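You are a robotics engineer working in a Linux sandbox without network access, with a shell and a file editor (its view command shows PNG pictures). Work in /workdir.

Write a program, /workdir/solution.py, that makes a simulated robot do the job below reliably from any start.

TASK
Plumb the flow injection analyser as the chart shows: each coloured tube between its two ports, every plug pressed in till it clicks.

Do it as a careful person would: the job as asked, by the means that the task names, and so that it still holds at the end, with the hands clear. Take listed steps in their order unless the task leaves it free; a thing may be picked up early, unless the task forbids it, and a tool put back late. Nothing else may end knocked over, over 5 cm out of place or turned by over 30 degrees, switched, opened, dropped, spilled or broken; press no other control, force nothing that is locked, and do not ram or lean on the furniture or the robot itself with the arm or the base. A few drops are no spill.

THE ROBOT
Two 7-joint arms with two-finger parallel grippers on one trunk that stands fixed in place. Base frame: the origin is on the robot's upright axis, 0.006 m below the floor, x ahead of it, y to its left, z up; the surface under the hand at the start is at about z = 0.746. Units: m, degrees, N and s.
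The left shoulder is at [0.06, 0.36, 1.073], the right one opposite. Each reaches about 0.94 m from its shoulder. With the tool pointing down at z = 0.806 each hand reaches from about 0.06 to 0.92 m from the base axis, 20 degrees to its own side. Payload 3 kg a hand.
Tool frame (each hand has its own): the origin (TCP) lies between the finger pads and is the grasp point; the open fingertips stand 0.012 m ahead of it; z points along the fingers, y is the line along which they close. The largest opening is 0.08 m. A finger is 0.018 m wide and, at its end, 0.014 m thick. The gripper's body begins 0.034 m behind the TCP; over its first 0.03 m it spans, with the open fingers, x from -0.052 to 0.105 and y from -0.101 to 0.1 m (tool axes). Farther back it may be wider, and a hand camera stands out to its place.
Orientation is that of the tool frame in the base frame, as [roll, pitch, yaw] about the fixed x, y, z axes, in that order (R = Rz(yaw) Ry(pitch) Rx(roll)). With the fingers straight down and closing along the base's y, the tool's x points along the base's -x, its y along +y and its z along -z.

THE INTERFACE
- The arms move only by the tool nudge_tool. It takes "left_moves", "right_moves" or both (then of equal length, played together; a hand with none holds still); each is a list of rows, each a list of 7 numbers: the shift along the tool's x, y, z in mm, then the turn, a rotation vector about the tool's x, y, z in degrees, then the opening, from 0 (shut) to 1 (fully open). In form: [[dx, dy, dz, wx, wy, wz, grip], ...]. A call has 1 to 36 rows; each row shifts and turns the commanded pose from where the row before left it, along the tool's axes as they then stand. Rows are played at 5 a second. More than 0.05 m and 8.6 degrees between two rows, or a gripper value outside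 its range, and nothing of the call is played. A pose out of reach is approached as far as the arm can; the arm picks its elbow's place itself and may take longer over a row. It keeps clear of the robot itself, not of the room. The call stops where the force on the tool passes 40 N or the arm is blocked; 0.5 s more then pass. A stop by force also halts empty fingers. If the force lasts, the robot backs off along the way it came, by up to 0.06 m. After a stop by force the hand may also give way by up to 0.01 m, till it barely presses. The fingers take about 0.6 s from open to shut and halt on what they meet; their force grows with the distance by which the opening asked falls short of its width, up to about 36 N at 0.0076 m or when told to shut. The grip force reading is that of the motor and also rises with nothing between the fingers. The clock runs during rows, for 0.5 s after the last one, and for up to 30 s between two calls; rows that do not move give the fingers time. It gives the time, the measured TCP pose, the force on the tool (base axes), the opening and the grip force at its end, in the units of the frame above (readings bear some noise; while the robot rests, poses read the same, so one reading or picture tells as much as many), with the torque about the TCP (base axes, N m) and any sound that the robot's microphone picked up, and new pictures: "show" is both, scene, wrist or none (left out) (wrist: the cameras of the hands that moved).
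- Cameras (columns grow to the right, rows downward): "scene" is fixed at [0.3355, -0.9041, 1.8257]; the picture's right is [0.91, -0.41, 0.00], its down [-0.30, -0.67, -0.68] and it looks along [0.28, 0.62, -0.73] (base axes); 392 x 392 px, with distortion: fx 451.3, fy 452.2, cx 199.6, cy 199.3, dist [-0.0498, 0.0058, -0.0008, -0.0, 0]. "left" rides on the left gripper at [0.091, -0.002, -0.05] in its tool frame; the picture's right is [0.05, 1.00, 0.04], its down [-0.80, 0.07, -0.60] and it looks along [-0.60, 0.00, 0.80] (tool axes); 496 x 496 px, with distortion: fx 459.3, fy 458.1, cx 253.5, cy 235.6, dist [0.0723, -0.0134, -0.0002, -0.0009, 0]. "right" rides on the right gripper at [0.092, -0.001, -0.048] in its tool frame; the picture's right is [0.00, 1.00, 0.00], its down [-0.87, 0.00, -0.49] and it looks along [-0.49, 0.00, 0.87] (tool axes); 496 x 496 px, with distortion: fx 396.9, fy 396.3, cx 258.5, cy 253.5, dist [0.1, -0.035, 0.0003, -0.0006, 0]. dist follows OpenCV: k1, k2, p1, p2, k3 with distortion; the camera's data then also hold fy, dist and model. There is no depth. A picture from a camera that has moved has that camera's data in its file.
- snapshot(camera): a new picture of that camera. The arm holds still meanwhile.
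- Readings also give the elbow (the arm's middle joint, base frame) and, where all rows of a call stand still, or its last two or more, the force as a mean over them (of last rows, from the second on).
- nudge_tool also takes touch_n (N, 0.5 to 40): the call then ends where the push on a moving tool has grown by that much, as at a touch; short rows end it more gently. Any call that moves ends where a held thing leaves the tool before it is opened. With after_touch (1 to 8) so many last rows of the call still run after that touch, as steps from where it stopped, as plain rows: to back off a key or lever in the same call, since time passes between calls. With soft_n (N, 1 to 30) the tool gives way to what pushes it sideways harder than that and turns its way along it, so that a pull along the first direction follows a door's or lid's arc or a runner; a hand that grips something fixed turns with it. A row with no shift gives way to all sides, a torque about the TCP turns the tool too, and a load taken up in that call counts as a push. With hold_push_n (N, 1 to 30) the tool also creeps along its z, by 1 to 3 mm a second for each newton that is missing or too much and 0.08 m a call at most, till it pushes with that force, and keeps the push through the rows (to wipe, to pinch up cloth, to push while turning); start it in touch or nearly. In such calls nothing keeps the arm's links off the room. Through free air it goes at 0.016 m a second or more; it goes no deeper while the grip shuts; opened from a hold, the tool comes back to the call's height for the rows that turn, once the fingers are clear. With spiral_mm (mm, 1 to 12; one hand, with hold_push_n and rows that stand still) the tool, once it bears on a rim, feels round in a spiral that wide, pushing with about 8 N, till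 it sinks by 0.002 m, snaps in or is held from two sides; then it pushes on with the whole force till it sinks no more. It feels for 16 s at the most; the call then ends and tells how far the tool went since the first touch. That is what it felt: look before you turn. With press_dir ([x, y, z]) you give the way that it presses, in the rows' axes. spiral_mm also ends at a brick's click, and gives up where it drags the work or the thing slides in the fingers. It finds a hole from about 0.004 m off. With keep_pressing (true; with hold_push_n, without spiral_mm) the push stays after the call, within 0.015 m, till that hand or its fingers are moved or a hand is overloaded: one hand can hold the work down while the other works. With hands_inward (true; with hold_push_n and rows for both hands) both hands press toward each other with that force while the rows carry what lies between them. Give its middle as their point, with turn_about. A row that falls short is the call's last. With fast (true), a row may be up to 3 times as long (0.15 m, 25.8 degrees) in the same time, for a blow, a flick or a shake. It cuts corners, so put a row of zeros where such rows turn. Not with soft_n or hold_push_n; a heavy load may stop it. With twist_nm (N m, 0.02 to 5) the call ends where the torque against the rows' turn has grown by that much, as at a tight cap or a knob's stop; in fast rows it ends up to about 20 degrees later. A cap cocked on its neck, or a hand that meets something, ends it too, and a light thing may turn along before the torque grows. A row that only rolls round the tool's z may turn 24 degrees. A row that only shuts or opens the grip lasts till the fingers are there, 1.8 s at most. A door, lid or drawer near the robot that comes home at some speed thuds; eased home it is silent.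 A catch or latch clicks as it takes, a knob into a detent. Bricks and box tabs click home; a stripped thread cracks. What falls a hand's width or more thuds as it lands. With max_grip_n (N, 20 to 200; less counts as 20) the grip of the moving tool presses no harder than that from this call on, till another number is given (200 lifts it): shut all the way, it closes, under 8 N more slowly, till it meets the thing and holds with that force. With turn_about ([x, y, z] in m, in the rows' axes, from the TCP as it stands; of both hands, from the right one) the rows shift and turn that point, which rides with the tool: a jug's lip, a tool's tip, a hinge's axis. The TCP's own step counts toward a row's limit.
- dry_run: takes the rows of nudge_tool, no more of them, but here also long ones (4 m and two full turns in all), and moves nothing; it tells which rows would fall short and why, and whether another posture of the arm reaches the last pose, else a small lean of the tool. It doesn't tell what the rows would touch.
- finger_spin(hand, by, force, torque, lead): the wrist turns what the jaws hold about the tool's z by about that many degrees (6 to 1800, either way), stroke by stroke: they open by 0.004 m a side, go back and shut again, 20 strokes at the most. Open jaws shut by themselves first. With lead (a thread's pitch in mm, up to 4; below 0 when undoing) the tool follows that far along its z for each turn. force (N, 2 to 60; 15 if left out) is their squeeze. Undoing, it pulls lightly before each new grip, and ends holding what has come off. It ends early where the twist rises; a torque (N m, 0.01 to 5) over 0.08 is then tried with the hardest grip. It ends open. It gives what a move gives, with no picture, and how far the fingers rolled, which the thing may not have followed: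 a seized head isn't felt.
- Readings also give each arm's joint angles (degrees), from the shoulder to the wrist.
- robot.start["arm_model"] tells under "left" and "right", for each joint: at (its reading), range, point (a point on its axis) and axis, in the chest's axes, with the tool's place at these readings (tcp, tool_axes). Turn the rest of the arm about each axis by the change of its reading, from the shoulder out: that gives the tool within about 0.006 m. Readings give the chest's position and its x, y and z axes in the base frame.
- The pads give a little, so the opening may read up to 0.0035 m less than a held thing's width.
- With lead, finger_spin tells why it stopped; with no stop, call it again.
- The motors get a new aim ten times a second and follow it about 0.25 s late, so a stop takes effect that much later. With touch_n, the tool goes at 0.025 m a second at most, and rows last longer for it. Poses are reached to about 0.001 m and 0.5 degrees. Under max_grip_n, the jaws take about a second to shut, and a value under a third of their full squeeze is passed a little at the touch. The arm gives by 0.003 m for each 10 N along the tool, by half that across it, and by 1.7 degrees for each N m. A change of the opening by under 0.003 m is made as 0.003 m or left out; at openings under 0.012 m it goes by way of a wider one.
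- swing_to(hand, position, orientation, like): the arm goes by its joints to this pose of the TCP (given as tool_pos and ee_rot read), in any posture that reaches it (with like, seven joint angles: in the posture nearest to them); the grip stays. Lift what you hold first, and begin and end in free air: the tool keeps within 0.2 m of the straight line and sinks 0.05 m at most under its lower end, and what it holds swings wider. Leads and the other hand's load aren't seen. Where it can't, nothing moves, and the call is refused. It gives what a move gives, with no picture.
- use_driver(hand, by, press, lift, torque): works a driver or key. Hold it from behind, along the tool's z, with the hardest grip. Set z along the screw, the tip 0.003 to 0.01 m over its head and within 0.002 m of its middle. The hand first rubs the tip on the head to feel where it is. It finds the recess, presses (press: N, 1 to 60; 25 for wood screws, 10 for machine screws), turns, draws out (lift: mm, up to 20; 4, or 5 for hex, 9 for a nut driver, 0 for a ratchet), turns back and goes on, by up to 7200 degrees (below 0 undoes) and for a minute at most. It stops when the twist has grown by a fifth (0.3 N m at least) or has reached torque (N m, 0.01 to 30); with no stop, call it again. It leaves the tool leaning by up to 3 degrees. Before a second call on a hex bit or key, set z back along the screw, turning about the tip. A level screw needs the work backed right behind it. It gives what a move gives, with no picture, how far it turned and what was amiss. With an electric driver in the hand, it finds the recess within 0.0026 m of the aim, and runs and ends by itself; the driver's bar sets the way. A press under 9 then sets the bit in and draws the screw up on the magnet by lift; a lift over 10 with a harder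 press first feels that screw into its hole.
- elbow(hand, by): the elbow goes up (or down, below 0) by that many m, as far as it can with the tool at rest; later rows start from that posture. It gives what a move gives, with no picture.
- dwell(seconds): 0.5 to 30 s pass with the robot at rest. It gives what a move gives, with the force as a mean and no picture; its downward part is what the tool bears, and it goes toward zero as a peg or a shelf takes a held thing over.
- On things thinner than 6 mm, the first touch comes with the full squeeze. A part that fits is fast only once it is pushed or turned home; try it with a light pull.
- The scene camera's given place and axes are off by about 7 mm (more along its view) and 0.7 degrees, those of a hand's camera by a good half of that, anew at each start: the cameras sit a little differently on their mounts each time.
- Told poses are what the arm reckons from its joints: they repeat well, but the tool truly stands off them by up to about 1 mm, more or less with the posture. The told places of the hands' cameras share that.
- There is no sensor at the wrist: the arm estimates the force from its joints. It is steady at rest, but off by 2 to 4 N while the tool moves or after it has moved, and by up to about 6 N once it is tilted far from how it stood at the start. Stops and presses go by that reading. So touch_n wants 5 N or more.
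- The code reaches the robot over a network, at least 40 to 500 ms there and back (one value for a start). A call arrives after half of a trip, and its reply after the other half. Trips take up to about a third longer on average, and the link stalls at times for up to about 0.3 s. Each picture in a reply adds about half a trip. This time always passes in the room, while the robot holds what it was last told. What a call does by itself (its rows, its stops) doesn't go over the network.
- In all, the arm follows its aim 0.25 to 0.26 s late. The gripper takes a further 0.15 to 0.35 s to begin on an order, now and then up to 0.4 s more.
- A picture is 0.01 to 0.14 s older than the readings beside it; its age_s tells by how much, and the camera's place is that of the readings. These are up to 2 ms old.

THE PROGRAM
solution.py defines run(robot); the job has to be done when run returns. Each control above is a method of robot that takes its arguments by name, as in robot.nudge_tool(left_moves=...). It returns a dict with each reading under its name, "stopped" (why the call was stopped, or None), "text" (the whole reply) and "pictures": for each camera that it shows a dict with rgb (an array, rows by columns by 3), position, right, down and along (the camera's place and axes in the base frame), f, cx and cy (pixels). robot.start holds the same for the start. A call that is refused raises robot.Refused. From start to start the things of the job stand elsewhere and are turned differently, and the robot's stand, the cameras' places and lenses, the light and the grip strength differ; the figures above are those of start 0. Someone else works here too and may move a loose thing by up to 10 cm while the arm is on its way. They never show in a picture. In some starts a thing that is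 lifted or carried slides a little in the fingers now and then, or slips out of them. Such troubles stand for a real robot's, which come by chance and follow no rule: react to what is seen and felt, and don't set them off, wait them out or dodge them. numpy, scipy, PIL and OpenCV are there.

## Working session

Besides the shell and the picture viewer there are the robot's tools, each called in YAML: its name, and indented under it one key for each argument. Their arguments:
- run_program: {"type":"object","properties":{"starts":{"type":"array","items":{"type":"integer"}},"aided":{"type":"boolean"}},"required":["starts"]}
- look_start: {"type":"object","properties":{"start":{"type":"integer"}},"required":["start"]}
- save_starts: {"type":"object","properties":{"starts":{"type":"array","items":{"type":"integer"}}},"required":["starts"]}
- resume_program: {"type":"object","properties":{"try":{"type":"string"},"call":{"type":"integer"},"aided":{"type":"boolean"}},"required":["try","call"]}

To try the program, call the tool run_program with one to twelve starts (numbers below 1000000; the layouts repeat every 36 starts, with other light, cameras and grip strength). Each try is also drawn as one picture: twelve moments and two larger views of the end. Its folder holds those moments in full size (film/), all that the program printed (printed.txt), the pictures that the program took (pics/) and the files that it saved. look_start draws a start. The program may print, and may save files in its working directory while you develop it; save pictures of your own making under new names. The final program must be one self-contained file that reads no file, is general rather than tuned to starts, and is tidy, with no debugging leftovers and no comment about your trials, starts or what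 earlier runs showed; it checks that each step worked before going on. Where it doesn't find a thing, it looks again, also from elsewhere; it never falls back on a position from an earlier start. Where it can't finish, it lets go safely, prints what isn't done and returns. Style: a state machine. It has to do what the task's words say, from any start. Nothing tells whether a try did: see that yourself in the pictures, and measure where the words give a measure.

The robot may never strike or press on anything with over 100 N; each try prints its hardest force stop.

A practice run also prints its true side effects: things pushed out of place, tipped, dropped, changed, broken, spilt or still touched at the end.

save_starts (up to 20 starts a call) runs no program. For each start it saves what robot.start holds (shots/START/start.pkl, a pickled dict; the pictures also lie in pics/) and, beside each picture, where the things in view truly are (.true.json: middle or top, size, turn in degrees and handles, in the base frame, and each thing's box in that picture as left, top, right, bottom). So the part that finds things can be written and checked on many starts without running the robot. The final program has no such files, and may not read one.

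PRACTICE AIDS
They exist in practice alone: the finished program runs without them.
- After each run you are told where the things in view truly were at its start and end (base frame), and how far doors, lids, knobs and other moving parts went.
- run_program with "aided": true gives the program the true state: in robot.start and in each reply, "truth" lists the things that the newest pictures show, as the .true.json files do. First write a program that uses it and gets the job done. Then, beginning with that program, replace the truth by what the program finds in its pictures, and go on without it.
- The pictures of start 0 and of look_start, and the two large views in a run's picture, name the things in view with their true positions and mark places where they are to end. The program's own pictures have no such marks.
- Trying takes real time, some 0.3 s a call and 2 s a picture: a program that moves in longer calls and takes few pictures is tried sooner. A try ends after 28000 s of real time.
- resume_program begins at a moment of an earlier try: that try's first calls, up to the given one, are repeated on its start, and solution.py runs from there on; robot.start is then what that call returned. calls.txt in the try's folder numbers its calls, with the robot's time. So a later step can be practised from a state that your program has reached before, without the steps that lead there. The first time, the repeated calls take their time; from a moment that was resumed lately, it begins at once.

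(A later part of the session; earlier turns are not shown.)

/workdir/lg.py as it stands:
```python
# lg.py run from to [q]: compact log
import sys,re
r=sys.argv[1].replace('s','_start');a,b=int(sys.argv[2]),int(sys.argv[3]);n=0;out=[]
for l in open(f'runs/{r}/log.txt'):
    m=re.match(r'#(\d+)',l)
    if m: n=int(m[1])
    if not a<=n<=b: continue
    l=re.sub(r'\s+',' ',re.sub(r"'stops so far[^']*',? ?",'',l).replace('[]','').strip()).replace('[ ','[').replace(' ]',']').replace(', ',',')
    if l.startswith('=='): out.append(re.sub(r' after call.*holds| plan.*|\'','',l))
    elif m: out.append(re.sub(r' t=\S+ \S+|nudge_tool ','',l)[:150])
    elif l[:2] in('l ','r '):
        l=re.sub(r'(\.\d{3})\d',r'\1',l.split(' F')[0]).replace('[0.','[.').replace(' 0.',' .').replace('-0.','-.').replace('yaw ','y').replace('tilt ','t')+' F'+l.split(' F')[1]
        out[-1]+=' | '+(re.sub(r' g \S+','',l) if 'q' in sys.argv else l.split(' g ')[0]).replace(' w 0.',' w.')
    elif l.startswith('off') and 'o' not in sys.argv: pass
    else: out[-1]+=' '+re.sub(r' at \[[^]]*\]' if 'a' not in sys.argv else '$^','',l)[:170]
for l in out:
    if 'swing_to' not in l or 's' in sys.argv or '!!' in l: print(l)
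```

```bash
cd /workdir && sed -n 1,400p src/i_job.py
```

```text
# ---------------------------------------------------------------- the job

IN_FINGERS = ((0.002, 0.0006, 0.002, 6, 1.5), (0.0035, 0.001, 0.0045, 20, 2.5))  # as gripped, and if it has slid
ON_TABLE = ((0.0015, 0.002, 0.002, 6, 6), (0.007, 0.004, 0.004, 25, 8))  # lying flat, and if it is propped up
HOVER = 0.012  # the tip's height over the port while it is looked at
SETBACKS_A_TUBE, ROUNDS, TRIES_A_STEP, TRIES_A_PORT, STROKES_A_PORT = 12, 4, 3, 4, 6
TIME_LIMIT = 6000.0  # seconds, after which no further tube is begun
LIGHT_PUSH, CATCH_PUSH, FULL_PUSH = 11.0, 17.0, 31.0  # newtons
DEEP = 0.005  # a tip this far in has passed its port's catch
OUTWARD_GIVE = 0.29  # an arm that is pushed up also gives away from its shoulder, by this share


class Job:
    """The state machine. Each state is a method that gives the next one."""

    def __init__(self, robot):
        self.rig = Rig(robot)
        self.panel = self.planner = None
        self.palettes, self.links, self.lying, self.decoys = {}, {}, {}, []
        self.queue, self.progress = [], {}
        self.colour, self.plans, self.plan = None, {}, None
        self.holds, self.seated, self.seat = {}, [], None
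        self.setbacks, self.streaks, self.misses, self.strokes = [], Counter(), 0, []

    def run(self):
        state = self.survey
        while state is not None:
            state = self.step(state)

    def step(self, state):
        name, pops = state.__name__, self.rig.pops
        self.rig.whim = 1.5 * self.setbacks.count(name)
        try:
            following = state()
            self.streaks[name] = 0
        except Setback as setback:
            print(f"{self.colour or 'analyser'}, {name}: {setback}")
            self.setbacks.append(name)
            self.streaks[name] += 1
            following = self.take_stock
        if self.rig.pops > pops and len(self.seated) == 1 and state != self.draw_back:
            self.seated.clear()
            following = self.take_stock
        return following if following is None or len(self.setbacks) < 2 * SETBACKS_A_TUBE else self.finish

    # ------------------------------------------------------------ helpers

    def cruise(self):
        """A height at which a hanging tube passes over everything."""
        return self.rig.floor + 0.37

    def rest(self, hand):
        return Pose(np.array([0.5, 0.36 * SIDE[hand], self.cruise()]), fingers_down(-40 * SIDE[hand]))

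    def witness(self, view, colour=None, kind=Witness):
        return kind(view, self.palettes[view.hand], colour or self.colour, self.panel.scale)

    def held_plug(self, hand):
        return self.rig.pose(hand).then(self.holds[hand].grip.inverse())

    def grips(self, hand, hold):
        """Whether the jaws stand as they should with this hold."""
        if hold.kind == "tube":
            return 0.0003 < self.rig.width(hand) < 0.006
        return -0.0035 < self.rig.width(hand) - 2 * BODY_RADIUS * self.panel.scale < 0.002

    def check_grips(self):
        if not all(self.grips(hand, hold) for hand, hold in self.holds.items()):
            raise Setback("the tube has slipped")

    def measure_grip(self, hand, views, slack=0.0007):
        """Finds the plug in this hand's fingers anew."""
        self.check_grips()
        fit = locate([self.witness(view) for view in views], self.held_plug(hand), IN_FINGERS, slack)
        if fit.score < 0.3:
            raise Setback("the plug doesn't show in the fingers")
        self.holds[hand] = self.holds[hand]._replace(grip=fit.plug.inverse().then(self.rig.pose(hand)))

    def close_on(self, hand, hold):
        self.rig.jaws(hand, SHUT)
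        if not self.grips(hand, hold):
            raise Setback(f"the jaws closed to {1000 * self.rig.width(hand):.1f} mm")
        self.holds[hand] = hold

    def let_go(self, hand, opening):
        self.holds.pop(hand, None)
        self.rig.jaws(hand, opening)

    def withdraw(self, hand):
        """Opens a hand and draws it back from whatever it is near, if there is room for that."""
        rig = self.rig
        self.let_go(hand, max(rig.asked[hand], WIDE))
        pose = rig.pose(hand)
        if pose.p[2] < rig.floor + 0.15 or norm(pose.p - rig.pose(OTHER[hand]).p) < 0.25:
            with contextlib.suppress(Setback):
                rig.go(*({hand: pose.backed(back).shifted([0, aside * SIDE[hand], up])} for back, aside, up in
                         ((0.08, 0, 0), (0.05, 0.03, 0), (0, 0, 0.08), (0.03, 0, 0), (0, 0.06, 0.03))))

    def carry(self, goals, vias=None):
        """Travels with a tube that is fast at both ends, neither pulling it taut nor winding it round the fingers."""
        rig, plan = self.rig, self.plan
        tether = min(TETHER, *(hold.hang - 0.03 for hold in self.holds.values()))

        def excess(poses):
            ends = [poses[hand].then(hold.grip.inverse()).p for hand, hold in self.holds.items()]
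            ends += [self.planner.seated(port, 0).p for port in self.seated]
            wound = 0.0
            if plan.fitter in self.holds and self.holds[plan.fitter].kind == "rear":
                x, y, _ = max(poses[plan.fitter].into(ends), key=norm)
                wound = x - 0.3 * abs(y) - 0.015
            return np.array([norm(ends[0] - ends[-1]) - tether, wound])

        now = rig.stance().poses
        most = np.max([(0.0, 0.0), excess(now), excess({**now, **goals})], axis=0) + 0.006
        rig.travel(goals, vias=vias, allowed=lambda poses: all(excess(poses) < most))
        self.check_grips()

    def view_of(self, hand, target, yaw, lean, distance):
        """Takes the camera to look at a target, as near to this way as is easy; the other hand rests."""
        rig, other = self.rig, OTHER[hand]
        options = [(abs(off) / 60 + abs(more) / 20, rig.aimed(hand, target, yaw + off, lean + more, distance))
                   for off in (0, -25, 25, -50, 50, -90, 90, -135, 135, 180) for more in (0, -15, 15)]
        pose = rig.cheapest(options, lambda pose: rig.strain({hand: pose, other: self.rest(other)}))[1]
        if pose is None:
            raise Setback("no place to look from")
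        rig.asked[hand] = FULL_OPENING
        rig.travel({hand: pose, other: self.rest(other)}, rig.floor + 0.2)
        return rig.look(hand)

    def overviews(self, x, y, lean, distance):
        """Both cameras look at their own side of the table."""
        rig = self.rig
        rig.asked = dict.fromkeys(HANDS, FULL_OPENING)
        rig.travel({hand: rig.aimed(hand, [x, y * SIDE[hand], rig.floor], 0, lean, distance) for hand in HANDS})
        return [rig.look(hand) for hand in HANDS]

    def lying_plugs(self, witness, decoys=()):
        screens = [thing for name, thing in self.rig.room.items() if name not in (*HANDS, "housing")]
        return find_lying(witness, self.panel, screens, decoys)

    def note_lying(self, views):
        """Notes where the tubes that are still to be fitted lie in these views."""
        for colour in self.unfinished():
            found = max((self.lying_plugs(self.witness(view, colour), self.decoys) for view in views),
                        key=lambda fits: sum(fit.score - SURE for fit in fits))
            if found:
                self.lying[colour] = np.mean([fit.plug.backed(0.02).p for fit in found], axis=0)

    def unfinished(self):
        return [colour for colour in COLOURS if len(self.progress.get(colour, ())) < 2]

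    def free_ports(self):
        return [port for port in PORTS if not any(port in seated for seated in self.progress.values())]

    def set_panel(self, panel):
        self.panel, self.planner, self.rig.floor = panel, Planner(self.rig, panel), panel.table
        self.rig.room.update(analyser_parts(panel))

    def follow_panel(self, view):
        """The analyser is light and may slide, so its place is taken anew from this view."""
        self.set_panel(track(view, self.panel, self.free_ports()))

    # ------------------------------------------------------------ looking round

    def survey(self):
        """Finds the analyser and sets the cameras right on its ports."""
        rig = self.rig
        views = self.overviews(0.66, 0.27 - 0.03 * (len(self.setbacks) % 4), 20, 0.6)
        panel = find_panel(views, rig.floor + PANEL_HEIGHT)
        if panel is None:
            views.append(self.view_of(HANDS[len(self.setbacks) % 2], [0.66, 0.0, rig.floor], 0, 20, 0.55))
            panel = find_panel(views[-1:], rig.floor + PANEL_HEIGHT) or find_panel(views, rig.floor + PANEL_HEIGHT)
        if panel is None:
            raise Setback("the analyser doesn't show")
        for hand in HANDS:
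            for yaw, lean, distance in ((0, 15, 0.36), (-85, 40, 0.3), (-165, 15, 0.3)):
                views.append(self.view_of(hand, panel.pose.p, yaw * SIDE[hand], lean, distance))
        for _ in range(2):
            panel, fixes, miss = calibrate(views, panel)
        if miss > 0.5:
            raise Setback("the views of the ports disagree")
        for view in views:
            view.correct(fixes[view.hand])
        rig.fixes = fixes
        self.set_panel(panel)
        self.palettes = {hand: Palette([view for view in views if view.hand == hand], panel) for hand in HANDS}
        return self.study_chart

    def study_chart(self):
        """Reads which ports each tube joins, and sees what stands beside the chart."""
        for hand, aside in itertools.product(HANDS[::-1], (0.0, -0.13, 0.13)):
            target = [0.97, self.panel.pose.p[1] + aside, self.panel.table + 0.13]
            view = self.view_of(hand, target, -12 * SIDE[hand], 45, 0.62)
            chart = read_chart(view, self.palettes[hand], self.panel)
            if chart is not None:
                break
        else:
            raise Setback("the chart can't be read")
        links, pose, half = chart
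        room = self.rig.room
        room["chart"] = Body.block(pose, -half - 0.01, half + 0.01)
        known = [thing for name, thing in room.items() if name not in HANDS]
        room.update({view.hand: find_standing(view, self.panel.table, known)
                     for view in self.overviews(0.98, 0.43, 38, 0.7)})
        self.links = links
        self.queue = ROUNDS * sorted(links, key=lambda colour: np.dot(np.sum(links[colour], axis=0), [1, 0.1]))
        return self.next_tube

    def search(self):
        """Looks all over the table for the tube."""
        places = [(0.66, 0.27, 20, 0.6), (0.48, 0.2, 5, 0.5), (0.6, 0.48, 15, 0.55), (0.82, 0.22, 28, 0.55)]
        for place in np.roll(places, -len(self.setbacks), axis=0):
            self.note_lying(self.overviews(*place))
            if self.colour in self.lying:
                return self.pick
        raise Setback("the tube doesn't show anywhere")

    def inspect(self):
        """Looks whether a port that had its plug stands empty again."""
        self.colour, self.seated = None, []
        views = [self.view_of(hand, self.panel.pose.out([0, 0.05 * SIDE[hand], 0]), yaw * SIDE[hand], lean, 0.38)
                 for hand in HANDS for yaw, lean in ((0, 35), (-80, 30))]
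        for seated in self.progress.values():
            seated[:] = [port for port in seated
                         if sum(shows_empty(view, self.panel.port(port), self.panel.scale) for view in views) < 2]
        return self.next_tube if self.waiting() else self.finish

    # ------------------------------------------------------------ choosing the next step

    def waiting(self):
        return [colour for colour in self.queue if colour in self.unfinished() and self.rig.reply["time"] < TIME_LIMIT]

    def next_tube(self):
        self.setbacks, self.streaks, self.decoys, self.plan = [], Counter(), [], None
        if not self.waiting():
            return self.inspect
        self.colour = self.waiting()[0]
        self.queue.remove(self.colour)
        self.seated = self.progress.setdefault(self.colour, [])
        self.plans = {hand: self.planner.link(hand, self.links[self.colour]) for hand in HANDS}
        if all(plan.seats is None for plan in self.plans.values()):
            print(f"{self.colour}: its ports are out of reach")
            return self.next_tube
        return self.choose

    def rear_slant(self, hold, plan):
        """The slant, as near to the planned one as can be, at which the fitter gets at a plug held like this."""
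        offered = slant_of(hold.grip)
        return float(np.clip(plan.seats[len(self.seated)].slant, offered - 42, offered - 5))

    def can_offer(self, hand, hold, plan):
        """Whether this hold lets the plan's fitter take the plug from behind."""
        off = abs(self.rear_slant(hold, plan) - plan.seats[len(self.seated)].slant)
        return hand == plan.helper and hold.kind == "front" and off < (20 if self.seated else 2.5)

    def best_plan(self, hand, hold):
        """The plan with the least cost, counting how often the tube would have to change hands."""
        def cost(plan):
            if plan.seats is None or self.can_offer(hand, hold, plan):
                return plan.cost
            return plan.cost + (1.5 if hand == plan.fitter else 3.0)

        plan = min(self.plans.values(), key=cost)
        return plan._replace(cost=cost(plan))

    def choose(self):
        """The next step, from what is seated and what the hands hold."""
        self.check_grips()
        if len(self.seated) == 2:
            return self.next_tube
        if len(self.setbacks) >= SETBACKS_A_TUBE:
            return self.put_down if self.holds else self.next_tube
        if not self.holds:
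            return self.unplug if self.seated else self.pick if self.colour in self.lying else self.search
        hand, hold = next(iter(self.holds.items()))
        if self.plan is None:
            self.plan = self.best_plan(hand, hold)
        ready = hand == self.plan.fitter and hold.kind == "rear"
        if len(self.holds) == 2:
            return self.bring_first if ready else self.change_hands
        if self.can_offer(hand, hold, self.plan):
            return self.hand_over
        if self.seated:
            return self.bring_second if ready else self.put_down
        return self.catch

    def take_stock(self):
        """After a setback: feels what the hands still hold. A step that keeps failing gets a fresh grip."""
        rig = self.rig
        rig.call("dwell", seconds=1.0)
        for hand in sorted(HANDS, key=rig.width):
            if hand in self.holds and self.grips(hand, self.holds[hand]):
                continue
            if list(self.holds) == [hand] and self.grips(hand, self.holds[hand]._replace(kind="tube")):
                self.holds[hand] = self.holds[hand]._replace(kind="tube")
            else:
                self.withdraw(hand)
        if not self.links:
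            return self.survey if self.panel is None else self.study_chart
        if self.colour is None:
            return self.inspect
        lowest = min((rig.pose(hand).p[2] for hand in self.holds), default=np.inf)
        if lowest < self.panel.z + 0.12 and not self.seated:
            with contextlib.suppress(Setback):
                rig.go({hand: rig.pose(hand).shifted(0.12 * UP) for hand in HANDS})
        if self.holds and max(self.streaks.values()) >= TRIES_A_STEP:
            self.streaks.clear()
            return self.put_down
        return self.choose

    # ------------------------------------------------------------ taking a tube up

    def grasps(self, witness, plugs):
        """Ways to take the lying tube, each as (cost, (what is gripped, hold))."""
        scale = self.panel.scale
        for plug in plugs:
            plug = levelled(plug)
            for slant, skew in itertools.product((10, 5, 0), (0, -15, 15)):
                hold = Hold("front", front_grip(slant, scale), TUBE_LENGTH)
                yield (10 - slant) / 15 + abs(skew) / 25, (plug.turned(EX, skew), hold)
            places = [(0.8, plug, "body", 0.006, TUBE_LENGTH)]
            places += [(2.5 + count / 25, place, "tube", 0.01, TUBE_LENGTH - 0.005 * (count + 2))
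                       for count, place in enumerate(trace_tube(witness, plug, 0.1))][3::2]
            for (cost, place, kind, depth, hang), slant, way, skew in itertools.product(
                    places, (0, 10, -15, 20, -30, -42), (0, 180), (0, -18, 18, -36, 36)):
                grip = Pose(np.zeros(3), turn(EX, way)).then(cross_grip(0.0, slant, depth))
                cost += (slant / 25) ** 2 + way / 360 + (skew / 22) ** (2 if kind == "tube" else 4)
                yield cost, (place.turned(EX, skew), Hold(kind, grip, hang))

    def landing(self, place, hold):
        """The tool's pose for a grasp, with the fingertips just on what the thing lies on."""
        tool = place.then(hold.grip)
        ground = max(self.panel.z if self.panel.covers(place.p) else self.panel.table, place.p[2] - 0.014)
        lowest = tool.out([[-0.009, 0, FINGERTIP], [0.009, 0, FINGERTIP]])[:, 2].min()
        return tool.backed((lowest - ground) / tool.R[2, 2])

    def pick(self):
        """Takes the tube off the table, by the front of a plug if that can be done."""
        rig, place = self.rig, self.lying.pop(self.colour)
        hand = "left" if place[1] > 0 else "right"
        outward = bearing(place - rig.chains[hand].points[0])
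        far = self.witness(self.view_of(hand, place, outward - 100 * SIDE[hand], 18, 0.32))
        plugs = [fit.plug for fit in self.lying_plugs(far)]
        if not plugs:
            self.decoys = [*self.decoys[-2:], place]
            raise Setback("the tube isn't where it seemed to lie")
        self.lying[self.colour] = plugs[0].backed(0.02).p
        clutter = np.max([self.palettes[hand].likeness(far.rgb, colour, 0.65 * np.median(far.rgb))
                          for colour in COLOURS], axis=0)
        soles = np.array([[(x, y * way, 7) for x in range(-9, 10, 3) for y in range(11, 29, 3)]
                          for way in (-1, 1)]) / 1000

        def strain(option):
            tool = self.landing(*option)
            return 12 * far.view.sample(tool.out(soles), clutter).mean() + rig.strain({hand: tool}, 0.025)

        options = [(cost + self.best_plan(hand, grasp[1]).cost, grasp) for cost, grasp in self.grasps(far, plugs)]
        grasp = rig.cheapest(options, strain)[1]
        if grasp is None:
            raise Setback("the tube can't be reached")
        place, hold = grasp
        rig.asked[hand] = 0.025
        rig.travel({hand: self.landing(place, hold).shifted(0.045 * UP)}, rig.floor + 0.19)
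        near = self.witness(rig.look(hand))
        plug = min(plugs, key=lambda plug: norm(plug.p - place.p))
        if hold.kind == "tube":
            across = place.out(np.outer(np.linspace(-0.005, 0.005, 11), EY))
            there = near.view.sample(across[None], near.image)[..., 0].max() > 0.4
        else:
            fit = locate([near, far], plug, ON_TABLE, 0.0007)
            there = fit.scores[0] > SURE
            place, plug = levelled(fit.plug).then(levelled(plug).inverse().then(place)), fit.plug
        if not there:
            raise Setback("the tube has been moved")
        tool = self.landing(place, hold)
        rig.move(hand, tool.shifted(0.004 * UP))
        if rig.shift(hand, tool.p - 0.003 * UP - rig.pose(hand).p, CREEP, touch_n=6):
            rig.shift(hand, 0.0003 * UP, CREEP)
        if hold.kind != "tube":
            place = place.turned(EY, np.degrees(np.arcsin(plug.R[2, 2])))
            grip = place.inverse().then(rig.pose(hand))
            hold = hold._replace(grip=Pose(grip.p * [1, 0, 1], grip.R))
        self.close_on(hand, hold)
        self.plan = None
        del self.lying[self.colour]
        rig.move(hand, tool.shifted(0.02 * UP))
        over = Pose(np.mean([plug.p for plug in plugs], axis=0) - 0.04 * heading(outward), tool.R)
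        stops = rig.chains[hand].way(over.at_height(rig.floor + 0.25), self.rest(hand), np.linspace(0, 1, 9))
        rig.travel(rig.cheapest(enumerate({hand: stop} for stop in stops), rig.strain)[1])
        return self.choose

    # ------------------------------------------------------------ from hand to hand

    def catch(self):
        """The free hand takes the hanging plug by its front; a tube that has kept a bend is turned to suit."""
        rig = self.rig
        (holder, hold), = self.holds.items()
        catcher, side = OTHER[holder], SIDE[holder]
        toward_camera = outlet(hold)[0] > 0
        R = fingers_down(50 * side, -20) if toward_camera else fingers_down(-90 * side, -5)
```

```bash
cd /workdir && sed -n 400,770p src/i_job.py; cat build.py
```

```text
        R = fingers_down(50 * side, -20) if toward_camera else fingers_down(-90 * side, -5)
        top = Pose(self.planner.clearing + [0.02, 0.0, 0.11], R)
        under = top.out([0.04 if toward_camera else -0.03, 0, 0]) - hold.hang * UP
        slant = SPREAD_APART + (max(self.plan.seats[int(hold.kind == "rear")].slant, 0)
                                if catcher == self.plan.helper else 0)
        grip = front_grip(slant, self.panel.scale)
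        aside, ready = (Pose(under, fingers_down(yaw * side)).then(grip) for yaw in (115, 85))
        rig.asked[catcher] = 0.04
        rig.travel({holder: top, catcher: aside.backed(0.13)}, self.cruise() - 0.08)
        witnesses = [self.witness(rig.look(catcher), kind=AirWitness)]
        rig.travel({catcher: ready.backed(0.12)})
        witnesses.insert(0, self.witness(rig.look(catcher), kind=AirWitness))
        fit = find_hanging(witnesses, top.p)
        if fit is None:
            raise Setback("no plug hangs from the hand")
        plug, skew, poses = self.plan_catch(holder, fit.plug, ready, grip)
        rig.travel({**poses, catcher: poses[catcher].backed(0.1)})
        plug = self.sight_hanging(catcher, poses[catcher].backed(0.04), plug)
        rig.move(catcher, plug.turned(EX, skew).then(grip))
        self.close_on(catcher, Hold("front", grip, TUBE_LENGTH))
        return self.choose

    def plan_catch(self, holder, hanging, ready, grip):
        """Where the holder best brings the hanging plug, the grip's skew, and both hands' poses then."""
        rig, catcher, top = self.rig, OTHER[holder], self.rig.pose(holder)
        easy = heading(100 * SIDE[holder]) + (ready.R[2, 2] - 0.5) * UP
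        options = []
        for spin, roll, part in itertools.product(range(-180, 180, 30), range(-90, 91, 15), (0, 1)):
            motion = Pose(top.p, turn(UP, spin)).then(Pose(-top.p, np.eye(3)))
            motion = motion.shifted(part * (ready.p + 0.02 * UP - motion.out(hanging.p)))
            plug = motion.then(hanging)
            plug = Pose(plug.p, frame(plug.R[:, 2], -ready.R[:, 2])).turned(UP, roll)
            for skew in (0, -12, 12):
                tool = plug.turned(EX, skew).then(grip)
                cost = abs(spin) / 50 + abs(skew) / 30 + part / 2 + norm(ready.step_to(tool)[3:]) / 40
                if tool.R[2, 2] < ready.R[2, 2] + 0.15 and angle_between(tool.R[:, 2], easy) < 50:
                    options.append((cost, (plug, skew, {holder: motion.then(top), catcher: tool})))
        best = rig.cheapest(options, lambda option: max(
            rig.strain({**option[2], catcher: option[2][catcher].backed(back)}) for back in (0.0, 0.1)))[1]
        if best is None:
            raise Setback("the hanging plug can't be reached")
        return best

    def sight_hanging(self, hand, near, guess):
        """The hanging plug's pose, seen from beside this pose and from it; the views agree once it hangs still."""
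        for _ in range(3):
            witnesses = []
            for asides in ((0.045, -0.045, 0.0), (0.0,)):
                self.rig.go(*({hand: near.shifted(aside * SIDE[hand] * near.R[:, 1])} for aside in asides))
                witnesses.insert(0, self.witness(self.rig.look(hand), kind=AirWitness))
            fit = fit_plug(witnesses, guess, SWUNG, 4)
            if fit.scores[0] > SURE and min(fit.scores) > max(fit.scores) - 0.3:
                return sharpen(witnesses, fit.plug, 0.0007)
        raise Setback("the hanging plug has swung away")

    def side_by_side(self, holder, wanted):
        """Stops that bring the hand that caught the lower plug round to these poses, shifted into the clearing."""
        rig, catcher = self.rig, OTHER[holder]
        place = self.planner.clearing - 0.04 * UP - 0.06 * SIDE[holder] * EY
        goals = {hand: pose.shifted(place - wanted[catcher].p) for hand, pose in wanted.items()}
        drop = rig.pose(holder).p[2] - rig.pose(catcher).p[2]
        if drop < 0.08:
            return [rig.stance().poses, goals]
        halfway = {hand: rig.chains[hand].way(rig.pose(hand), pose, 0.5)[0] for hand, pose in goals.items()}
        aside = unit((wanted[catcher].p - wanted[holder].p) * [1, 1, 0]) - 0.5 * UP
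        halfway[catcher] = Pose(halfway[holder].p + min(0.62 * self.holds[holder].hang, 0.12) * aside,
                                halfway[catcher].R)
        return [halfway, goals]

    def change_hands(self):
        """The hand that caught the lower plug lifts it, and the first hand lets its end down."""
        rig = self.rig
        (holder, hold), (catcher, _) = self.holds.items()
        side, options = SIDE[holder], []
        apart, rise = (np.interp(hold.hang, (0.1, 0.2), ends) for ends in ((0.075, 0.115), (-0.025, 0.04)))
        for spin, lower in itertools.product(range(-150, 151, 30), (0.0, 0.025)):
            wanted = {holder: Pose(np.zeros(3), turn(UP, spin) @ rig.pose(holder).R),
                      catcher: Pose(np.array([0.0, -apart * side, rise - lower]), fingers_down(75 * side, 60))}
            astray = angle_between(wanted[holder].out(outlet(hold)), -side * EY)
            options.append((abs(spin) / 80 + (astray / 60) ** 2 + 20 * lower, self.side_by_side(holder, wanted)))
        stops = rig.cheapest(options, lambda stops: rig.strain(stops[-1], 0.04))[1]
        if stops is None:
            raise Setback("the hands can't stand side by side")
        self.carry(stops[-1], stops[:-1])
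        self.let_go(holder, 0.04)
        rig.travel({holder: rig.pose(holder).shifted([0, 0.1 * side, 0.07]),
                    catcher: rig.pose(catcher).at_height(self.cruise())})
        return self.choose

    def hand_over(self):
        """The helper offers its plug, and the fitter takes it from behind."""
        rig, plan = self.rig, self.plan
        fitter, helper = plan.fitter, plan.helper
        slant = self.rear_slant(self.holds[helper], plan)
        meeting = self.planner.meeting(fitter, self.holds[helper].grip, slant, *self.seated)[1]
        if meeting is None:
            raise Setback("the hands can't meet")
        plug, offering = meeting
        grip = rear_grip(slant)
        rig.asked[fitter] = WIDE
        goals = {fitter: plug.then(grip).backed(RUN_UP), helper: offering}
        if self.seated:
            self.carry(goals)
        else:
            rig.travel(goals, self.cruise())
        far = rig.look(fitter)
        tool = self.sight_offered([far], plug).then(grip)
        # Coming in from above, the palm lays the tube down on the side away from the camera.
        rig.go(*({fitter: tool.backed(0.1).shifted(above * tool.R[:, 0])} for above in (0.08, 0.05, 0.025, 0.0)))
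        rig.go(*({fitter: tool.backed(back)} for back in (0.025, 0.04, 0.06)), pace=0.012)
        tool = self.sight_offered([rig.look(fitter), far], plug).then(grip)
        *aside, behind = tool.into(rig.pose(fitter).p)
        if norm(aside) > -0.15 * behind:
            rig.move(fitter, tool.backed(-0.8 * behind))
        rig.go(*({fitter: tool.backed(short)} for short in np.arange(0, 0.006, 0.0007)), pace=SLOW)
        self.close_on(fitter, Hold("rear", grip.backed(-tool.into(rig.pose(fitter).p)[2]), 0.18))
        self.let_go(helper, WIDE)
        rig.move(helper, rig.pose(helper).backed(0.03).shifted(0.03 * plug.R[:, 2]), STEADY)
        return self.choose

    def sight_offered(self, views, planned):
        """The offered plug's pose, if it is near enough to the planned one."""
        self.measure_grip(self.plan.helper, views)
        held = self.held_plug(self.plan.helper)
        if angle_between(held.R[:, 2], planned.R[:, 2]) > 12:
            raise Setback("the plug has turned in the fingers")
        return Pose(held.p, frame(held.R[:, 2], planned.R[:, 0]))

    # ------------------------------------------------------------ at the ports

    def pressing(self, seat):
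        """The fitter's pose when the plug, as it lies in the fingers, is home."""
        return self.planner.seated(seat.port, seat.yaw).then(self.holds[self.plan.fitter].grip)

    def over_port(self, height):
        """The fitter's pose that holds its plug upright with the tip this high over its port."""
        return self.pressing(self.seat).shifted((height + TIP_LENGTH * self.panel.scale) * UP)

    def tip_to_port(self):
        tip = self.held_plug(self.plan.fitter).backed(-(BODY_HALF + TIP_LENGTH) * self.panel.scale)
        return self.panel.port(self.seat.port) - tip.p

    def take_seat(self, helping):
        """Fixes how the fitter stands over its next port; gives what `helping` finds for the helper then."""
        rig, fitter, planned = self.rig, self.plan.fitter, self.plan.seats[len(self.seated)]
        found = {}

        def strain(seat):
            cost = rig.strain({fitter: self.pressing(seat)})
            if cost < np.inf:
                more, found[seat] = helping(self.pressing(seat))
                cost += max(more - 1.0, 0.0)
            return cost

        options = [(abs(off) / 40, planned._replace(yaw=planned.yaw + off)) for off in range(-60, 61, 15)]
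        self.seat = rig.cheapest(options, strain)[1]
        if self.seat is None:
            raise Setback("the port can't be reached with this grip")
        return found[self.seat]

    def come_down(self, helper_pose):
        """From high over the port, both hands go down to where the port now is."""
        rig, plan = self.rig, self.plan
        was = self.panel.port(self.seat.port)
        self.follow_panel(rig.look(plan.fitter))
        moved = self.panel.port(self.seat.port) - was
        if norm(moved) > 0.015:
            return self.choose
        self.carry({plan.fitter: self.over_port(0.05), plan.helper: helper_pose.shifted(moved + 0.038 * UP)})
        rig.go({plan.fitter: self.over_port(HOVER), plan.helper: helper_pose.shifted(moved)}, pace=SLOW)
        return self.line_up

    def bring_first(self):
        """Both hands carry the tube to its first port."""
        plan = self.plan
        first, second = plan.seats
        _, waiting = self.take_seat(functools.partial(
            self.planner.meeting, plan.fitter, self.holds[plan.helper].grip, second.slant, first.port))
        high = {plan.fitter: self.over_port(HOVER + 0.12), plan.helper: waiting.shifted(0.12 * UP)}
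        self.carry(high, self.side_by_side(plan.fitter, high))
        return self.come_down(waiting)

    def bring_second(self):
        """The fitter carries the free plug round the seated one to its port, and the helper goes to watch."""
        rig, plan = self.rig, self.plan
        watching = self.take_seat(functools.partial(self.planner.lookout, plan.fitter))
        first, second = self.panel.port(self.seated[0]), self.panel.port(self.seat.port)
        rise = np.sqrt(max(TETHER ** 2 - norm(second - first) ** 2, 0))
        high = self.over_port(np.clip(rise, 0.05, 0.11))
        aside = watching.shifted([0, -0.08 * SIDE[plan.fitter], 0.06])
        chain, start = rig.chains[plan.fitter], rig.pose(plan.fitter)
        parts = np.linspace(0, 1, int(abs(chain.yaw(high) - chain.yaw(start)) / 80) + 3)[1:-1]
        orbit = [Pose(first - 0.04 * heading(chain.yaw(pose)) + 0.14 * UP, pose.R)
                 for pose in chain.way(start, high, parts)]
        self.carry({plan.fitter: high, plan.helper: aside}, [{plan.fitter: pose, plan.helper: aside} for pose in orbit])
        return self.come_down(watching)

    def line_up(self):
        """Both cameras see the plug and the ports together; the plug is set upright at its port's mouth."""
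        rig, plan = self.rig, self.plan
        views = [rig.look(plan.fitter), rig.look(plan.helper)]
        for view in views[::-1]:
            self.follow_panel(view)
        place = self.panel.port(self.seat.port)
        ports = sorted(self.free_ports(), key=lambda port: norm(self.panel.port(port) - place))
        anchored = [anchor(view, self.panel, ports) for view in views]
        self.measure_grip(plan.fitter, views, 0.0003 if all(anchored) else 0.0007)
        for colour in set(TINTS) - set(self.unfinished()):
            away = find_crossing([self.witness(view, colour) for view in views], place, self.held_plug(plan.fitter))
            if away is not None and len(self.strokes) < STROKES_A_PORT:
                self.strokes.append(away)
                return self.brush
        rig.move(plan.fitter, self.over_port(0.006), 0.003)
        for gain in (0.7, 0.5, 0.4, 0.4, 0.3):
            rig.shift(plan.fitter, self.tip_to_port() * [gain, gain, 0] - CREEP * UP, SLOW)
        return self.press

    def brush(self):
        """Another tube lies over the port: the plug comes down beside it and pushes it away."""
        rig, plan = self.rig, self.plan
        place, waiting = self.panel.port(self.seat.port), rig.pose(plan.helper)
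        plugs = np.reshape([self.panel.port(port) for port in PORTS if port not in self.free_ports()], (-1, 3))
        away = heading(self.strokes[-1] + (0, 180, 45, -45)[(len(self.strokes) - 1) % 4])
        for reach, height in ((0.0, 0.05), (-0.016, 0.05), (-0.016, 0.001), (0.03, 0.001), (0.0, 0.005)):
            shifts = [shift for shift in np.linspace(reach * away, 0, 9) if all(norm(plugs - place - shift) > 0.03)]
            rig.go(*({plan.fitter: self.over_port(height).shifted(shift), plan.helper: waiting.shifted(shift)}
                     for shift in shifts), pace=SLOW)
        return self.line_up

    def press(self):
        """Presses straight down till the plug clicks, or gives up if it stands on the rim or on a tube."""
        rig, hand = self.rig, self.plan.fitter
        clicks, past_catch = rig.clicks, False
        if self.misses >= 2:
            rig.shift(hand, -0.005 * UP, CREEP, touch_n=6)
            down = -UP @ rig.pose(hand).R
            rig.play({hand: [np.zeros(6)] * 3}, hold_push_n=9, spiral_mm=self.misses, press_dir=down.tolist())
        start = aim = last = rig.pose(hand).p
        inward = unit((rig.chains[hand].points[0] - start) * [1, 1, 0])
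        for _ in range(20):
            depth, push, gain = self.tip_to_port()[2], rig.force(hand)[2], last[2] - rig.pose(hand).p[2]
            most = FULL_PUSH if depth > 0.0012 else LIGHT_PUSH + 3 * self.misses
            if rig.clicks > clicks or push > most or past_catch and gain < 0.0009:
                break
            past_catch, last = push > CATCH_PUSH and depth > DEEP and gain > 0.0014, rig.pose(hand).p
            give = last[2] - aim[2]
            step = 0.001 if give < 0.001 else 0.0025
            ahead = start + inward * OUTWARD_GIVE * (give + 0.5 * step) * (give >= 0.001)
            ahead[2] = aim[2] - step
            aim = rig.pose(hand).p if rig.shift(hand, ahead - aim, 0.0013) else ahead
        rig.shift(hand, np.append(start[:2], rig.pose(hand).p[2]) - aim, 0.003)
        return self.release if rig.clicks > clicks else self.draw_back

    def draw_back(self):
        """No click came: the plug is lifted off for another try. If it was well in, a tube lies under it."""
        rig, hand = self.rig, self.plan.fitter
        blocked = self.tip_to_port()[2] > DEEP
        rig.shift(hand, 0.025 * UP, 0.003)
        self.misses = (self.misses + 1) % TRIES_A_PORT
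        if not self.misses:
            raise Setback("the plug doesn't go in")
        rig.move(hand, self.over_port(HOVER))
        if blocked and len(self.strokes) < STROKES_A_PORT:
            self.strokes.append(90.0 * self.misses)
            return self.brush
        return self.line_up

    def release(self):
        rig, hand = self.rig, self.plan.fitter
        self.seated.append(self.seat.port)
        self.misses, self.strokes = 0, []
        self.let_go(hand, AJAR)
        rig.shift(hand, 0.024 * UP, SLOW)
        rig.jaws(hand, 0.04)
        return self.rise

    def rise(self):
        """The fitter goes up gently. If the loop of a tube holds it, it sinks, narrows its jaws and steps aside."""
        rig, hand = self.rig, self.plan.fitter
        start = rig.pose(hand)
        for pull, x, y in ((8, 0.035, 0), (9, 0, 0), (10, 0.01, 0.025), (11, 0.01, -0.025), (13, -0.03, 0), (16, 0, 0)):
            with contextlib.suppress(Setback):
                rig.go(*({hand: rig.pose(hand).at_height(start.p[2] + lift)} for lift in (0.11, 0.07, 0.03, 0.0)),
                       touch_n=pull)
                return self.choose
            low = max(start.p[2], rig.pose(hand).p[2] - 0.025)
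            rig.shift(hand, (low - rig.pose(hand).p[2]) * UP, 0.003)
            rig.jaws(hand, 0.014)
            with contextlib.suppress(Setback):
                rig.go(*({hand: Pose(start.out([part * x, part * y, 0]), start.R).at_height(low)} for part in (1, 0.5)),
                       touch_n=6)
        raise Setback("the hand is caught")

    # ------------------------------------------------------------ going back a step, and the end

    def unplug(self):
        """The tube's other end is loose, so the seated plug is drawn out to begin anew with it in hand."""
        self.plan = self.plan or min(self.plans.values(), key=lambda plan: plan.cost)
        rig, hand, port = self.rig, self.plan.fitter, self.seated[0]
        witness = self.witness(self.view_of(hand, self.panel.port(port), 0, 5, 0.3))
        self.follow_panel(witness.view)
        yaws = range(0, 360, 15)
        rays = np.array([[radius * heading(yaw) + (0.03 + radius) * UP for radius in (0.012, 0.016, 0.02)]
                         for yaw in yaws])
        tube = witness.view.sample(self.panel.port(port) + rays, witness.image)[..., 0].mean(1)
        facing = yaws[tube.argmax()]
        seat = min((self.planner.seat(hand, port, facing + way) for way in (0, 180)), key=lambda pair: pair[0])[1]
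        if seat is None:
            raise Setback("the seated plug can't be reached")
        grip = rear_grip(seat.slant)
        tool = self.planner.seated(port, seat.yaw).then(grip)
        rig.asked[hand] = 0.026
        rig.travel({hand: tool.shifted(0.1 * UP)}, rig.floor + 0.2)
        rig.move(hand, tool.shifted(0.02 * UP))
        rig.shift(hand, tool.p - rig.pose(hand).p, 0.002, touch_n=12)
        if self.setbacks.count("unplug") > 1:
            self.seated.clear()
        self.close_on(hand, Hold("rear" if abs(wrap(seat.yaw - facing)) < 50 else "body", grip, 0.18))
        self.seated.clear()
        rig.shift(hand, 0.03 * UP, 0.003)
        rig.move(hand, tool.shifted(0.12 * UP), STEADY)
        return self.choose

    def put_down(self):
        """Lays the held end down: on a free part of the table, or close by if the other end is seated."""
        rig = self.rig
        if len(self.holds) == 2:
            return self.change_hands
        hand, = self.holds
        if self.seated:
            with contextlib.suppress(Setback):
                rig.go(*({hand: rig.pose(hand).at_height(self.panel.z + height)} for height in (0.05, 0.07, 0.1)),
                       pace=SLOW)
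        else:
            taken = np.array([*self.lying.values(), *map(self.panel.port, PORTS)])
            spots = level_grid((0.54, 0.72), (0.2, 0.45), rig.floor + 0.04, 0.04).reshape(-1, 3) * [1, SIDE[hand], 1]
            spot = Pose(spots[cdist(spots, taken).min(1).argmax()], fingers_down(-90 * SIDE[hand]))
            along = 0.08 * SIDE[hand] * EY
            rig.travel({hand: spot.shifted(0.23 * UP - along), OTHER[hand]: self.rest(OTHER[hand])}, self.cruise())
            rig.move(hand, spot.shifted(along), STEADY)
            self.lying[self.colour] = spot.p - 0.035 * UP
        self.withdraw(hand)
        return self.choose

    def finish(self):
        """Lets go, takes the hands clear and tells what is left undone."""
        rig = self.rig
        with contextlib.suppress(Setback):
            if len(self.holds) == 2:
                self.withdraw(self.plan.helper)
            if self.holds:
                self.put_down()
        for hand in HANDS:
            with contextlib.suppress(Setback):
                self.withdraw(hand)
        with contextlib.suppress(Setback):
            rig.travel({hand: self.rest(hand) for hand in HANDS}, rig.floor + 0.25)
        missing = self.unfinished()
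        print("not plumbed: " + ", ".join(missing) if missing else "all tubes are plumbed")


def run(robot):
    Job(robot).run()
# usage: build.py [final] [resume RUN CALL] [extra.py ...]
import sys,glob,base64,zlib
a=sys.argv[1:]
s=''.join(open(f).read() for f in sorted(glob.glob('src/[a-y]_*.py')))
if 'final' not in a:
    s+=open('src/z_debug.py').read()
    if 'resume' in a:
        i=a.index('resume');n=int(a[i+2])
        s+=f"RESUME = ({n}, {base64.b64encode(zlib.compress(open(f'{a[i+1]}/s{n:04d}.pkl','rb').read()))!r})\n"
    for f in a:
        if f.endswith('.py'): s+=open(f).read()
        elif '=' in f: s+=f+'\n'
compile(s,'solution.py','exec'); open('solution.py','w').write(s); print(len(s.splitlines()),'lines')
```

```bash
cd /workdir && python lg.py 020s19 680 730; cat src/z_debug.py
```

```text
#680 2 to port [-0.02 -0.13 4.91] | r [.628 -.124 .807] y90 t1.6 F[-0.3,1.1,19.6] w.0125
#681 2 to port [-0.02 -0.03 7.31] | r [.628 -.124 .804] y89 t1.6 F[-1.0,2.1,18.4] w.0125
#682 2 ['heard: snap'] to port [-0.02 -0.18 9.12] | r [.628 -.124 .803] y90 t1.5 F[-1.5,1.6,18.7] w.0125
#683 4 to port [0.09 -0.08 9.12] | r [.628 -.124 .803] y90 t1.4 F[-0.2,1.7,-1.2] w.0125
== purple release {right: (rear,[1.1,-0.2,-10.2],-88),left: (front,[4.9,0.0,14.2],12)}
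#684 1 | r [.628 -.124 .803] y90 t1.4 F[-2.1,0.0,-1.2] w.0216
#685 3 | r [.627 -.124 .827] y90 t1.5 F[-2.9,0.3,-0.4] w.0216
#686 1 | r [.628 -.124 .827] y90 t1.4 F[-2.8,0.3,-0.3] w.0395
== purple rise {left: (front,[4.9,0.0,14.2],12)}
#687 10 {'touch_n': 8} ["stopped in row 4 (right hand): the force on the tool changed by as much as was asked; the commanded pose now lies on the row' | r [.626 -.125 .852] y90 t1.1 F[-4.8,-0.1,-3.1] w.0395
#688 8 | r [.628 -.124 .828] y90 t1.5 F[-1.8,1.1,1.3] w.0395
#689 1 | r [.628 -.124 .828] y90 t1.5 F[-1.7,1.1,1.3] w.0135
#690 5 {'touch_n': 6} | r [.627 -.159 .827] y90 t1.4 F[-1.4,3.3,1.6] w.0135
#691 10 {'touch_n': 9} ["stopped in row 3 (right hand): the force on the tool changed by as much as was asked; the commanded pose now lies on the row' | r [.627 -.159 .842] y89 t1.3 F[-1.7,1.9,0.8] w.0135
#692 5 | r [.626 -.159 .827] y89 t1.4 F[-1.9,0.3,2.4] w.0135
#693 1 | r [.626 -.159 .827] y89 t1.4 F[-2.0,0.4,2.4] w.0135
#694 5 {'touch_n': 6} | r [.628 -.124 .827] y89 t1.4 F[-1.8,0.2,1.2] w.0135
#695 10 {'touch_n': 10} ["stopped in row 4 (right hand): the force on the tool changed by as much as was asked; the commanded pose now lies on the row | r [.627 -.124 .852] y90 t1.1 F[-3.4,1.5,-2.8] w.0135
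#696 8 | r [.628 -.124 .828] y90 t1.3 F[-0.8,1.8,2.8] w.0135
#697 1 | r [.628 -.124 .827] y90 t1.2 F[-0.8,1.8,2.8] w.0135
#698 5 {'touch_n': 6} ["stopped in row 4 (right hand): the force on the tool changed by as much as was asked; the commanded pose now lies on the row's | r [.617 -.128 .828] y89 t1.4 F[1.7,1.7,-0.8] w.014
#699 10 {'touch_n': 11} ["stopped in row 5 (right hand): the force on the tool changed by as much as was asked; the commanded pose now lies on the row | r [.616 -.128 .863] y90 t.8 F[-4.8,0.8,-3.8] w.0135
#700 8 | r [.617 -.127 .840] y89 t1.5 F[-2.2,0.6,2.1] w.0135
#701 1 | r [.617 -.127 .840] y89 t1.5 F[-2.1,0.6,2.1] w.0135
#702 6 {'touch_n': 6} ["stopped in row 5 (right hand): the force on the tool changed by as much as was asked; the commanded pose now lies on the row's | r [.640 -.132 .837] y90 t1.2 F[-3.5,2.0,-1.1] w.0135
#703 9 {'touch_n': 13} ["stopped in row 3 (right hand): the force on the tool changed by as much as was asked; the commanded pose now lies on the row' | r [.636 -.134 .846] y90 t.4 F[-1.6,0.8,-4.7] w.0135
#704 6 | r [.636 -.133 .83] y90 t.7 F[-1.2,-0.4,1.5] w.0135
#705 1 | r [.636 -.133 .830] y90 t.8 F[-1.2,-0.4,1.4] w.0135
#706 6 {'touch_n': 6} ["stopped in row 3 (right hand): the force on the tool changed by as much as was asked; the commanded pose now lies on the row's | r [.635 -.126 .829] y90 t.6 F[-1.5,-1.6,1.1] w.0135
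#707 9 {'touch_n': 16} ["stopped in row 4 (right hand): the force on the tool changed by as much as was asked; the commanded pose now lies on the row' | r [.631 -.128 .853] y90 t.6 F[-4.7,-0.1,-4.3] w.0135
#708 8 | r [.632 -.128 .829] y90 t.8 F[-3.0,1.8,1.5] w.0135
#709 1 | r [.631 -.128 .830] y90 t.8 F[-3.1,1.8,1.5] w.0135
#710 4 {'touch_n': 6} | r [.627 -.124 .827] y90 t1.4 F[-1.1,0.7,-0.1] w.0135 !! purple,rise: the hand is caught
== purple take_stock {left: (front,[4.9,0.0,14.2],12)}
#711 dwell 0 {'seconds': 1.0}
#712 1 | r [.627 -.124 .828] y90 t1.4 F[-1.1,0.5,-0.3] w.0294
#713 8 | r [.619 -.127 .888] y90 t2.1 F[-11.1,3.7,-36.1] w.0294
== purple hand_over {left: (front,[4.9,0.0,14.2],12)}
#714 27 ['heard: pop,thud'] | l [.596 -.029 .910] y-94 t46.9 F[-2.5,1.4,1.4] w.012 | r [.687 -.239 .995] y-91 t61.3 F[-2.5,0.7,2.9] w.0294 !! purple,hand_over: an arm fell short
== purple take_stock {left: (front,[4.9,0.0,14.2],12)}
#715 dwell 0 {'seconds': 1.0}
#716 1 | r [.687 -.239 .995] y-91 t61.3 F[-2.4,0.2,3.1] w.0294
#717 8 | r [.685 -.310 1.033] y-91 t61.3 F[-2.7,-0.2,2.2] w.0294
== purple hand_over {left: (front,[4.9,0.0,14.2],12)}
#718 8 | l [.597 -.029 1.109] y-94 t46.9 F[-1.2,2.1,0.3] w.012 | r [.686 -.309 1.108] y-91 t61.3 F[-2.2,0.6,2.6] w.0294
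#719 11 | l [.449 .014 1.114] y-90 t43.9 F[-1.3,0.7,3.0] w.012 | r [.450 -.119 1.193] y-90 t57.9 F[-1.2,-1.2,2.0] w.0294
#720 look right fit67 locate v[720] 0.78 [0.92] d=[6.6 -0. -6.3] lean=[-21.9 -1.8] tilt 35.7 !! purple,hand_over: the plug has turned in the fingers
== purple take_stock {left: (front,[6.3,0.8,19.6],-10)}
#721 dwell 0 {'seconds': 1.0}
#722 1 | r [.450 -.119 1.193] y-90 t58.0 F[-2.1,-0.3,4.0] w.0294
#723 8 | r [.450 -.187 1.235] y-90 t58.0 F[-2.3,0.8,2.8] w.0294
== purple catch {left: (front,[6.3,0.8,19.6],-10)}
#724 28 | l [.469 .000 1.228] y-90 t4.9 F[0.7,0.4,1.3] w.012 | r [.525 -.148 1.028] y115 t101.9 F[-3.0,-0.7,3.7] w.0395
#727 5 | l [.470 .000 1.228] y-90 t4.9 F[1.1,1.5,0.6] w.012 | r [.526 -.149 .969] y115 t101.9 F[-2.8,-0.1,4.6] w.0395
#730 look right


# ======== DEBUG ========
import pickle, time, io, os, traceback, builtins, base64, zlib
np.set_printoptions(precision=4, suppress=True, linewidth=220)
T0 = time.time()
D = dict(calls=0, pics=0, truth=None, job=None, fits=[], steps=0)
def log(*a):
    with open('log.txt', 'a') as f: builtins.print(*a, file=f)
def print(*a):
    D['n'] = D.get('n', 0) + 1; log('!!', *a)
    if 'plumbed' in str(a[0]): builtins.print(*a, f"({D['n'] - 1} setbacks)")
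class _P(pickle.Pickler):
    def persistent_id(self, o):
        if isinstance(o, type) and o in (Pose, Panel, Palette, Body, Hold, Seat, Plan, Chain, Fit, View, Witness, Rig, Planner, Stance): return o.__name__
        if o is D.get('robot'): return '_robot'
class _U(pickle.Unpickler):
    def persistent_load(self, n): return D['robot'] if n == '_robot' else globals()[n]
def dump(o, f):
    with open(f, 'wb') as h: _P(h, 4).dump(o)
_call = Rig.call
def call(self, control, **kw):
    r = _call(self, control, **kw); D['calls'] += 1; l = self.reply
    extra = [x[:260] for x in l['text'].split('\n') if not x.startswith(('left_', 'right_', 'chest', 'time')) and 'joints allow' not in x]
    hs = [h for h in HANDS if h + '_moves' in kw or kw.get('hand') == h]
    log(f"#{D['calls']} t={l['time']} [{time.time()-T0:.0f}s] {control} {max([len(kw.get(h+'_moves',[])) for h in HANDS])}", {k: v for k, v in kw.items() if 'moves' not in k} or '', extra or '')
    if D.get('state') in ('press', 'line_up') and D['job'].plan.fitter in D['job'].holds: log('     to port', (1000 * D['job'].tip_to_port()).round(2))
    for h in hs:
        p = self.pose(h); q = self.chains[h].reach(p)
        log(f"     {h[0]} {p.p} yaw {self.chains[h].yaw(p):.0f} tilt {angle_between(p.R[:,2],-UP):.1f} F{l[h+'_ft_force']} w {l[h+'_width']} g {l[h+'_grasp_force']} q{np.round(l[h+'_joint angles']).astype(int).tolist()} dq {None if q is None else int(np.abs(np.degrees(q)-l[h+'_joint angles']).max())}")
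    return r
Rig.call = call
def look(self, hand):
    r = self.robot.snapshot(camera=hand); D['calls'] += 1; D['pics'] += 1
    v = View(r["pictures"][hand], hand, self.fixes[hand], [arm_body(self.chains[e], self.joints(e), self.pose(e), self.width(e)) for e in HANDS]); v.n = D['calls']
    v.state = {k: x for k, x in self.reply.items() if k not in ('pictures', 'arm_model', 'truth', 'text')}; v.truth = r.get('truth')
    b = v.bodies; v.bodies = [Body(x.pose, x.boxes) for x in b]; dump(v, f"v{v.n:04d}.pkl"); v.bodies = b
    log(f"#{D['calls']} look {hand}")
    return v
Rig.look = look
def note(kind, ws, guess, r, **more):
    if r is None: return log('     ', kind, 'none', [w.view.n for w in ws])
    guess = guess or r.plug
    c = D['job'].colour; tr = [t for w in ws for t in (w.view.truth or []) if t['name'].startswith(f'{c} l')]
    t = min(tr, key=lambda t: norm(t['centre'] - r.plug.p), default=None)
    log(f"     fit{len(D['fits'])} {kind} v{[w.view.n for w in ws]} {r.score:.2f} {r.scores.round(2)} d={(1000*guess.into(r.plug.p)).round(1)} lean={np.degrees(r.plug.R[:,2]@guess.R[:,:2]).round(1)} at {r.plug.p} tilt {angle_between(r.plug.R[:,2],-UP):.1f}",
        '' if t is None else f"TRUE err {(1000*(r.plug.backed(-.0015).p-t['centre'])).round(1)} tilt {t.get('tilt')}")
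    D['fits'].append(dict(views=[(w.view.n, w.view.eye) for w in ws], guess=guess, fit=r, colour=c, state=D['state'], kind=kind, **more))
_fit, _locate, _hanging, _lying = fit_plug, locate, find_hanging, find_lying
def fit_plug(ws, guess, spread, seeds=1):
    r = _fit(ws, guess, spread, seeds)
    if spread is SWUNG: note('swung', ws, guess, r, spread=spread, seeds=seeds)
    return r
def locate(ws, guess, spreads, slack):
    r = _locate(ws, guess, spreads, slack); note('locate', ws, guess, r, spread=spreads, slack=slack); return r
def find_hanging(ws, top):
    r = _hanging(ws, top); note('hang', ws, None, r, top=top); return r
def find_lying(w, *a):
    r = _lying(w, *a)
    if D['state'] == 'pick':
        for x in r: note('lying', [w], None, x)
    return r
_anchor, _track = anchor, track
def anchor(v, *a):
    e = v.eye.p; r = _anchor(v, *a); log('     anchor', r, (1000 * (v.eye.p - e)).round(2)); return r
def track(v, p, *a):
    r = _track(v, p, *a)
    if r is not p: log('     TRACK moved', (1000 * (r.pose.p - p.pose.p)).round(1), round(r.yaw - p.yaw, 2))
    return r
_play = Rig.play
def play(self, steps, **k):
    a = {h: (self.pose(h), self.joints(h)) for h in HANDS}; r = _play(self, steps, **k)
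    with open('moves.pkl', 'ab') as f: _P(f, 4).dump((D['calls'], a, steps, {h: (self.pose(h), self.joints(h)) for h in HANDS}, r))
    return r
Rig.play = play
_follow = Rig.follow
def follow(self, goals, pace, **k):
    _follow(self, goals, pace, **k)
    if pace <= SLOW: log('     off', *[((1000 * (self.pose(h).p - p.p)).round(1), (1000 * (self.pose(h).backed(-.03).p - p.backed(-.03).p)).round(1)) for h, p in goals.items()])
Rig.follow = follow
_step = Job.step
def step(self, state):
    D['job'] = self; n = D['state'] = state.__name__
    if n not in ('choose',):
        log(f"== {self.colour} {n} after call {D['calls']} t={self.rig.reply['time']} holds { {h:(x.kind,(1000*x.grip.p).round(1).tolist(),round(slant_of(x.grip))) for h,x in self.holds.items()} } plan {self.plan and (round(self.plan.cost,1),self.plan.fitter,[(s.port,round(s.yaw),s.slant) for s in self.plan.seats])}")
        rep = self.rig.reply; self.rig.reply = {k: x for k, x in rep.items() if k not in ('pictures', 'arm_model', 'truth')}
        dump((self.__dict__, n), f"s{D['calls']:04d}.pkl"); self.rig.reply = rep
        dump(D['fits'], 'fits.pkl')
    if n == 'press': log('     mouth', self.over_port(0.0).p)
    if STOP(self, n): return None
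    return _step(self, state)
Job.step = step
def run(robot):
    D['robot'] = robot
    try:
        if RESUME:
            job = Job.__new__(Job); d, n = _U(io.BytesIO(zlib.decompress(base64.b64decode(RESUME[1])))).load()
            job.__dict__.update(d); job.rig.reply = robot.start; D['calls'] = RESUME[0]; D['job'] = job; D['state'] = 'x'
            state = EXPERIMENT(job) if EXPERIMENT else getattr(job, n)
            while state is not None: state = job.step(state)
        else:
            Job(robot).run()
    except Exception:
        builtins.print(traceback.format_exc()[-900:]); log(traceback.format_exc())
    dump(D['fits'], 'fits.pkl')
    log('END', time.time() - T0)
STOP = lambda job, n: False
RESUME = EXPERIMENT = None
```

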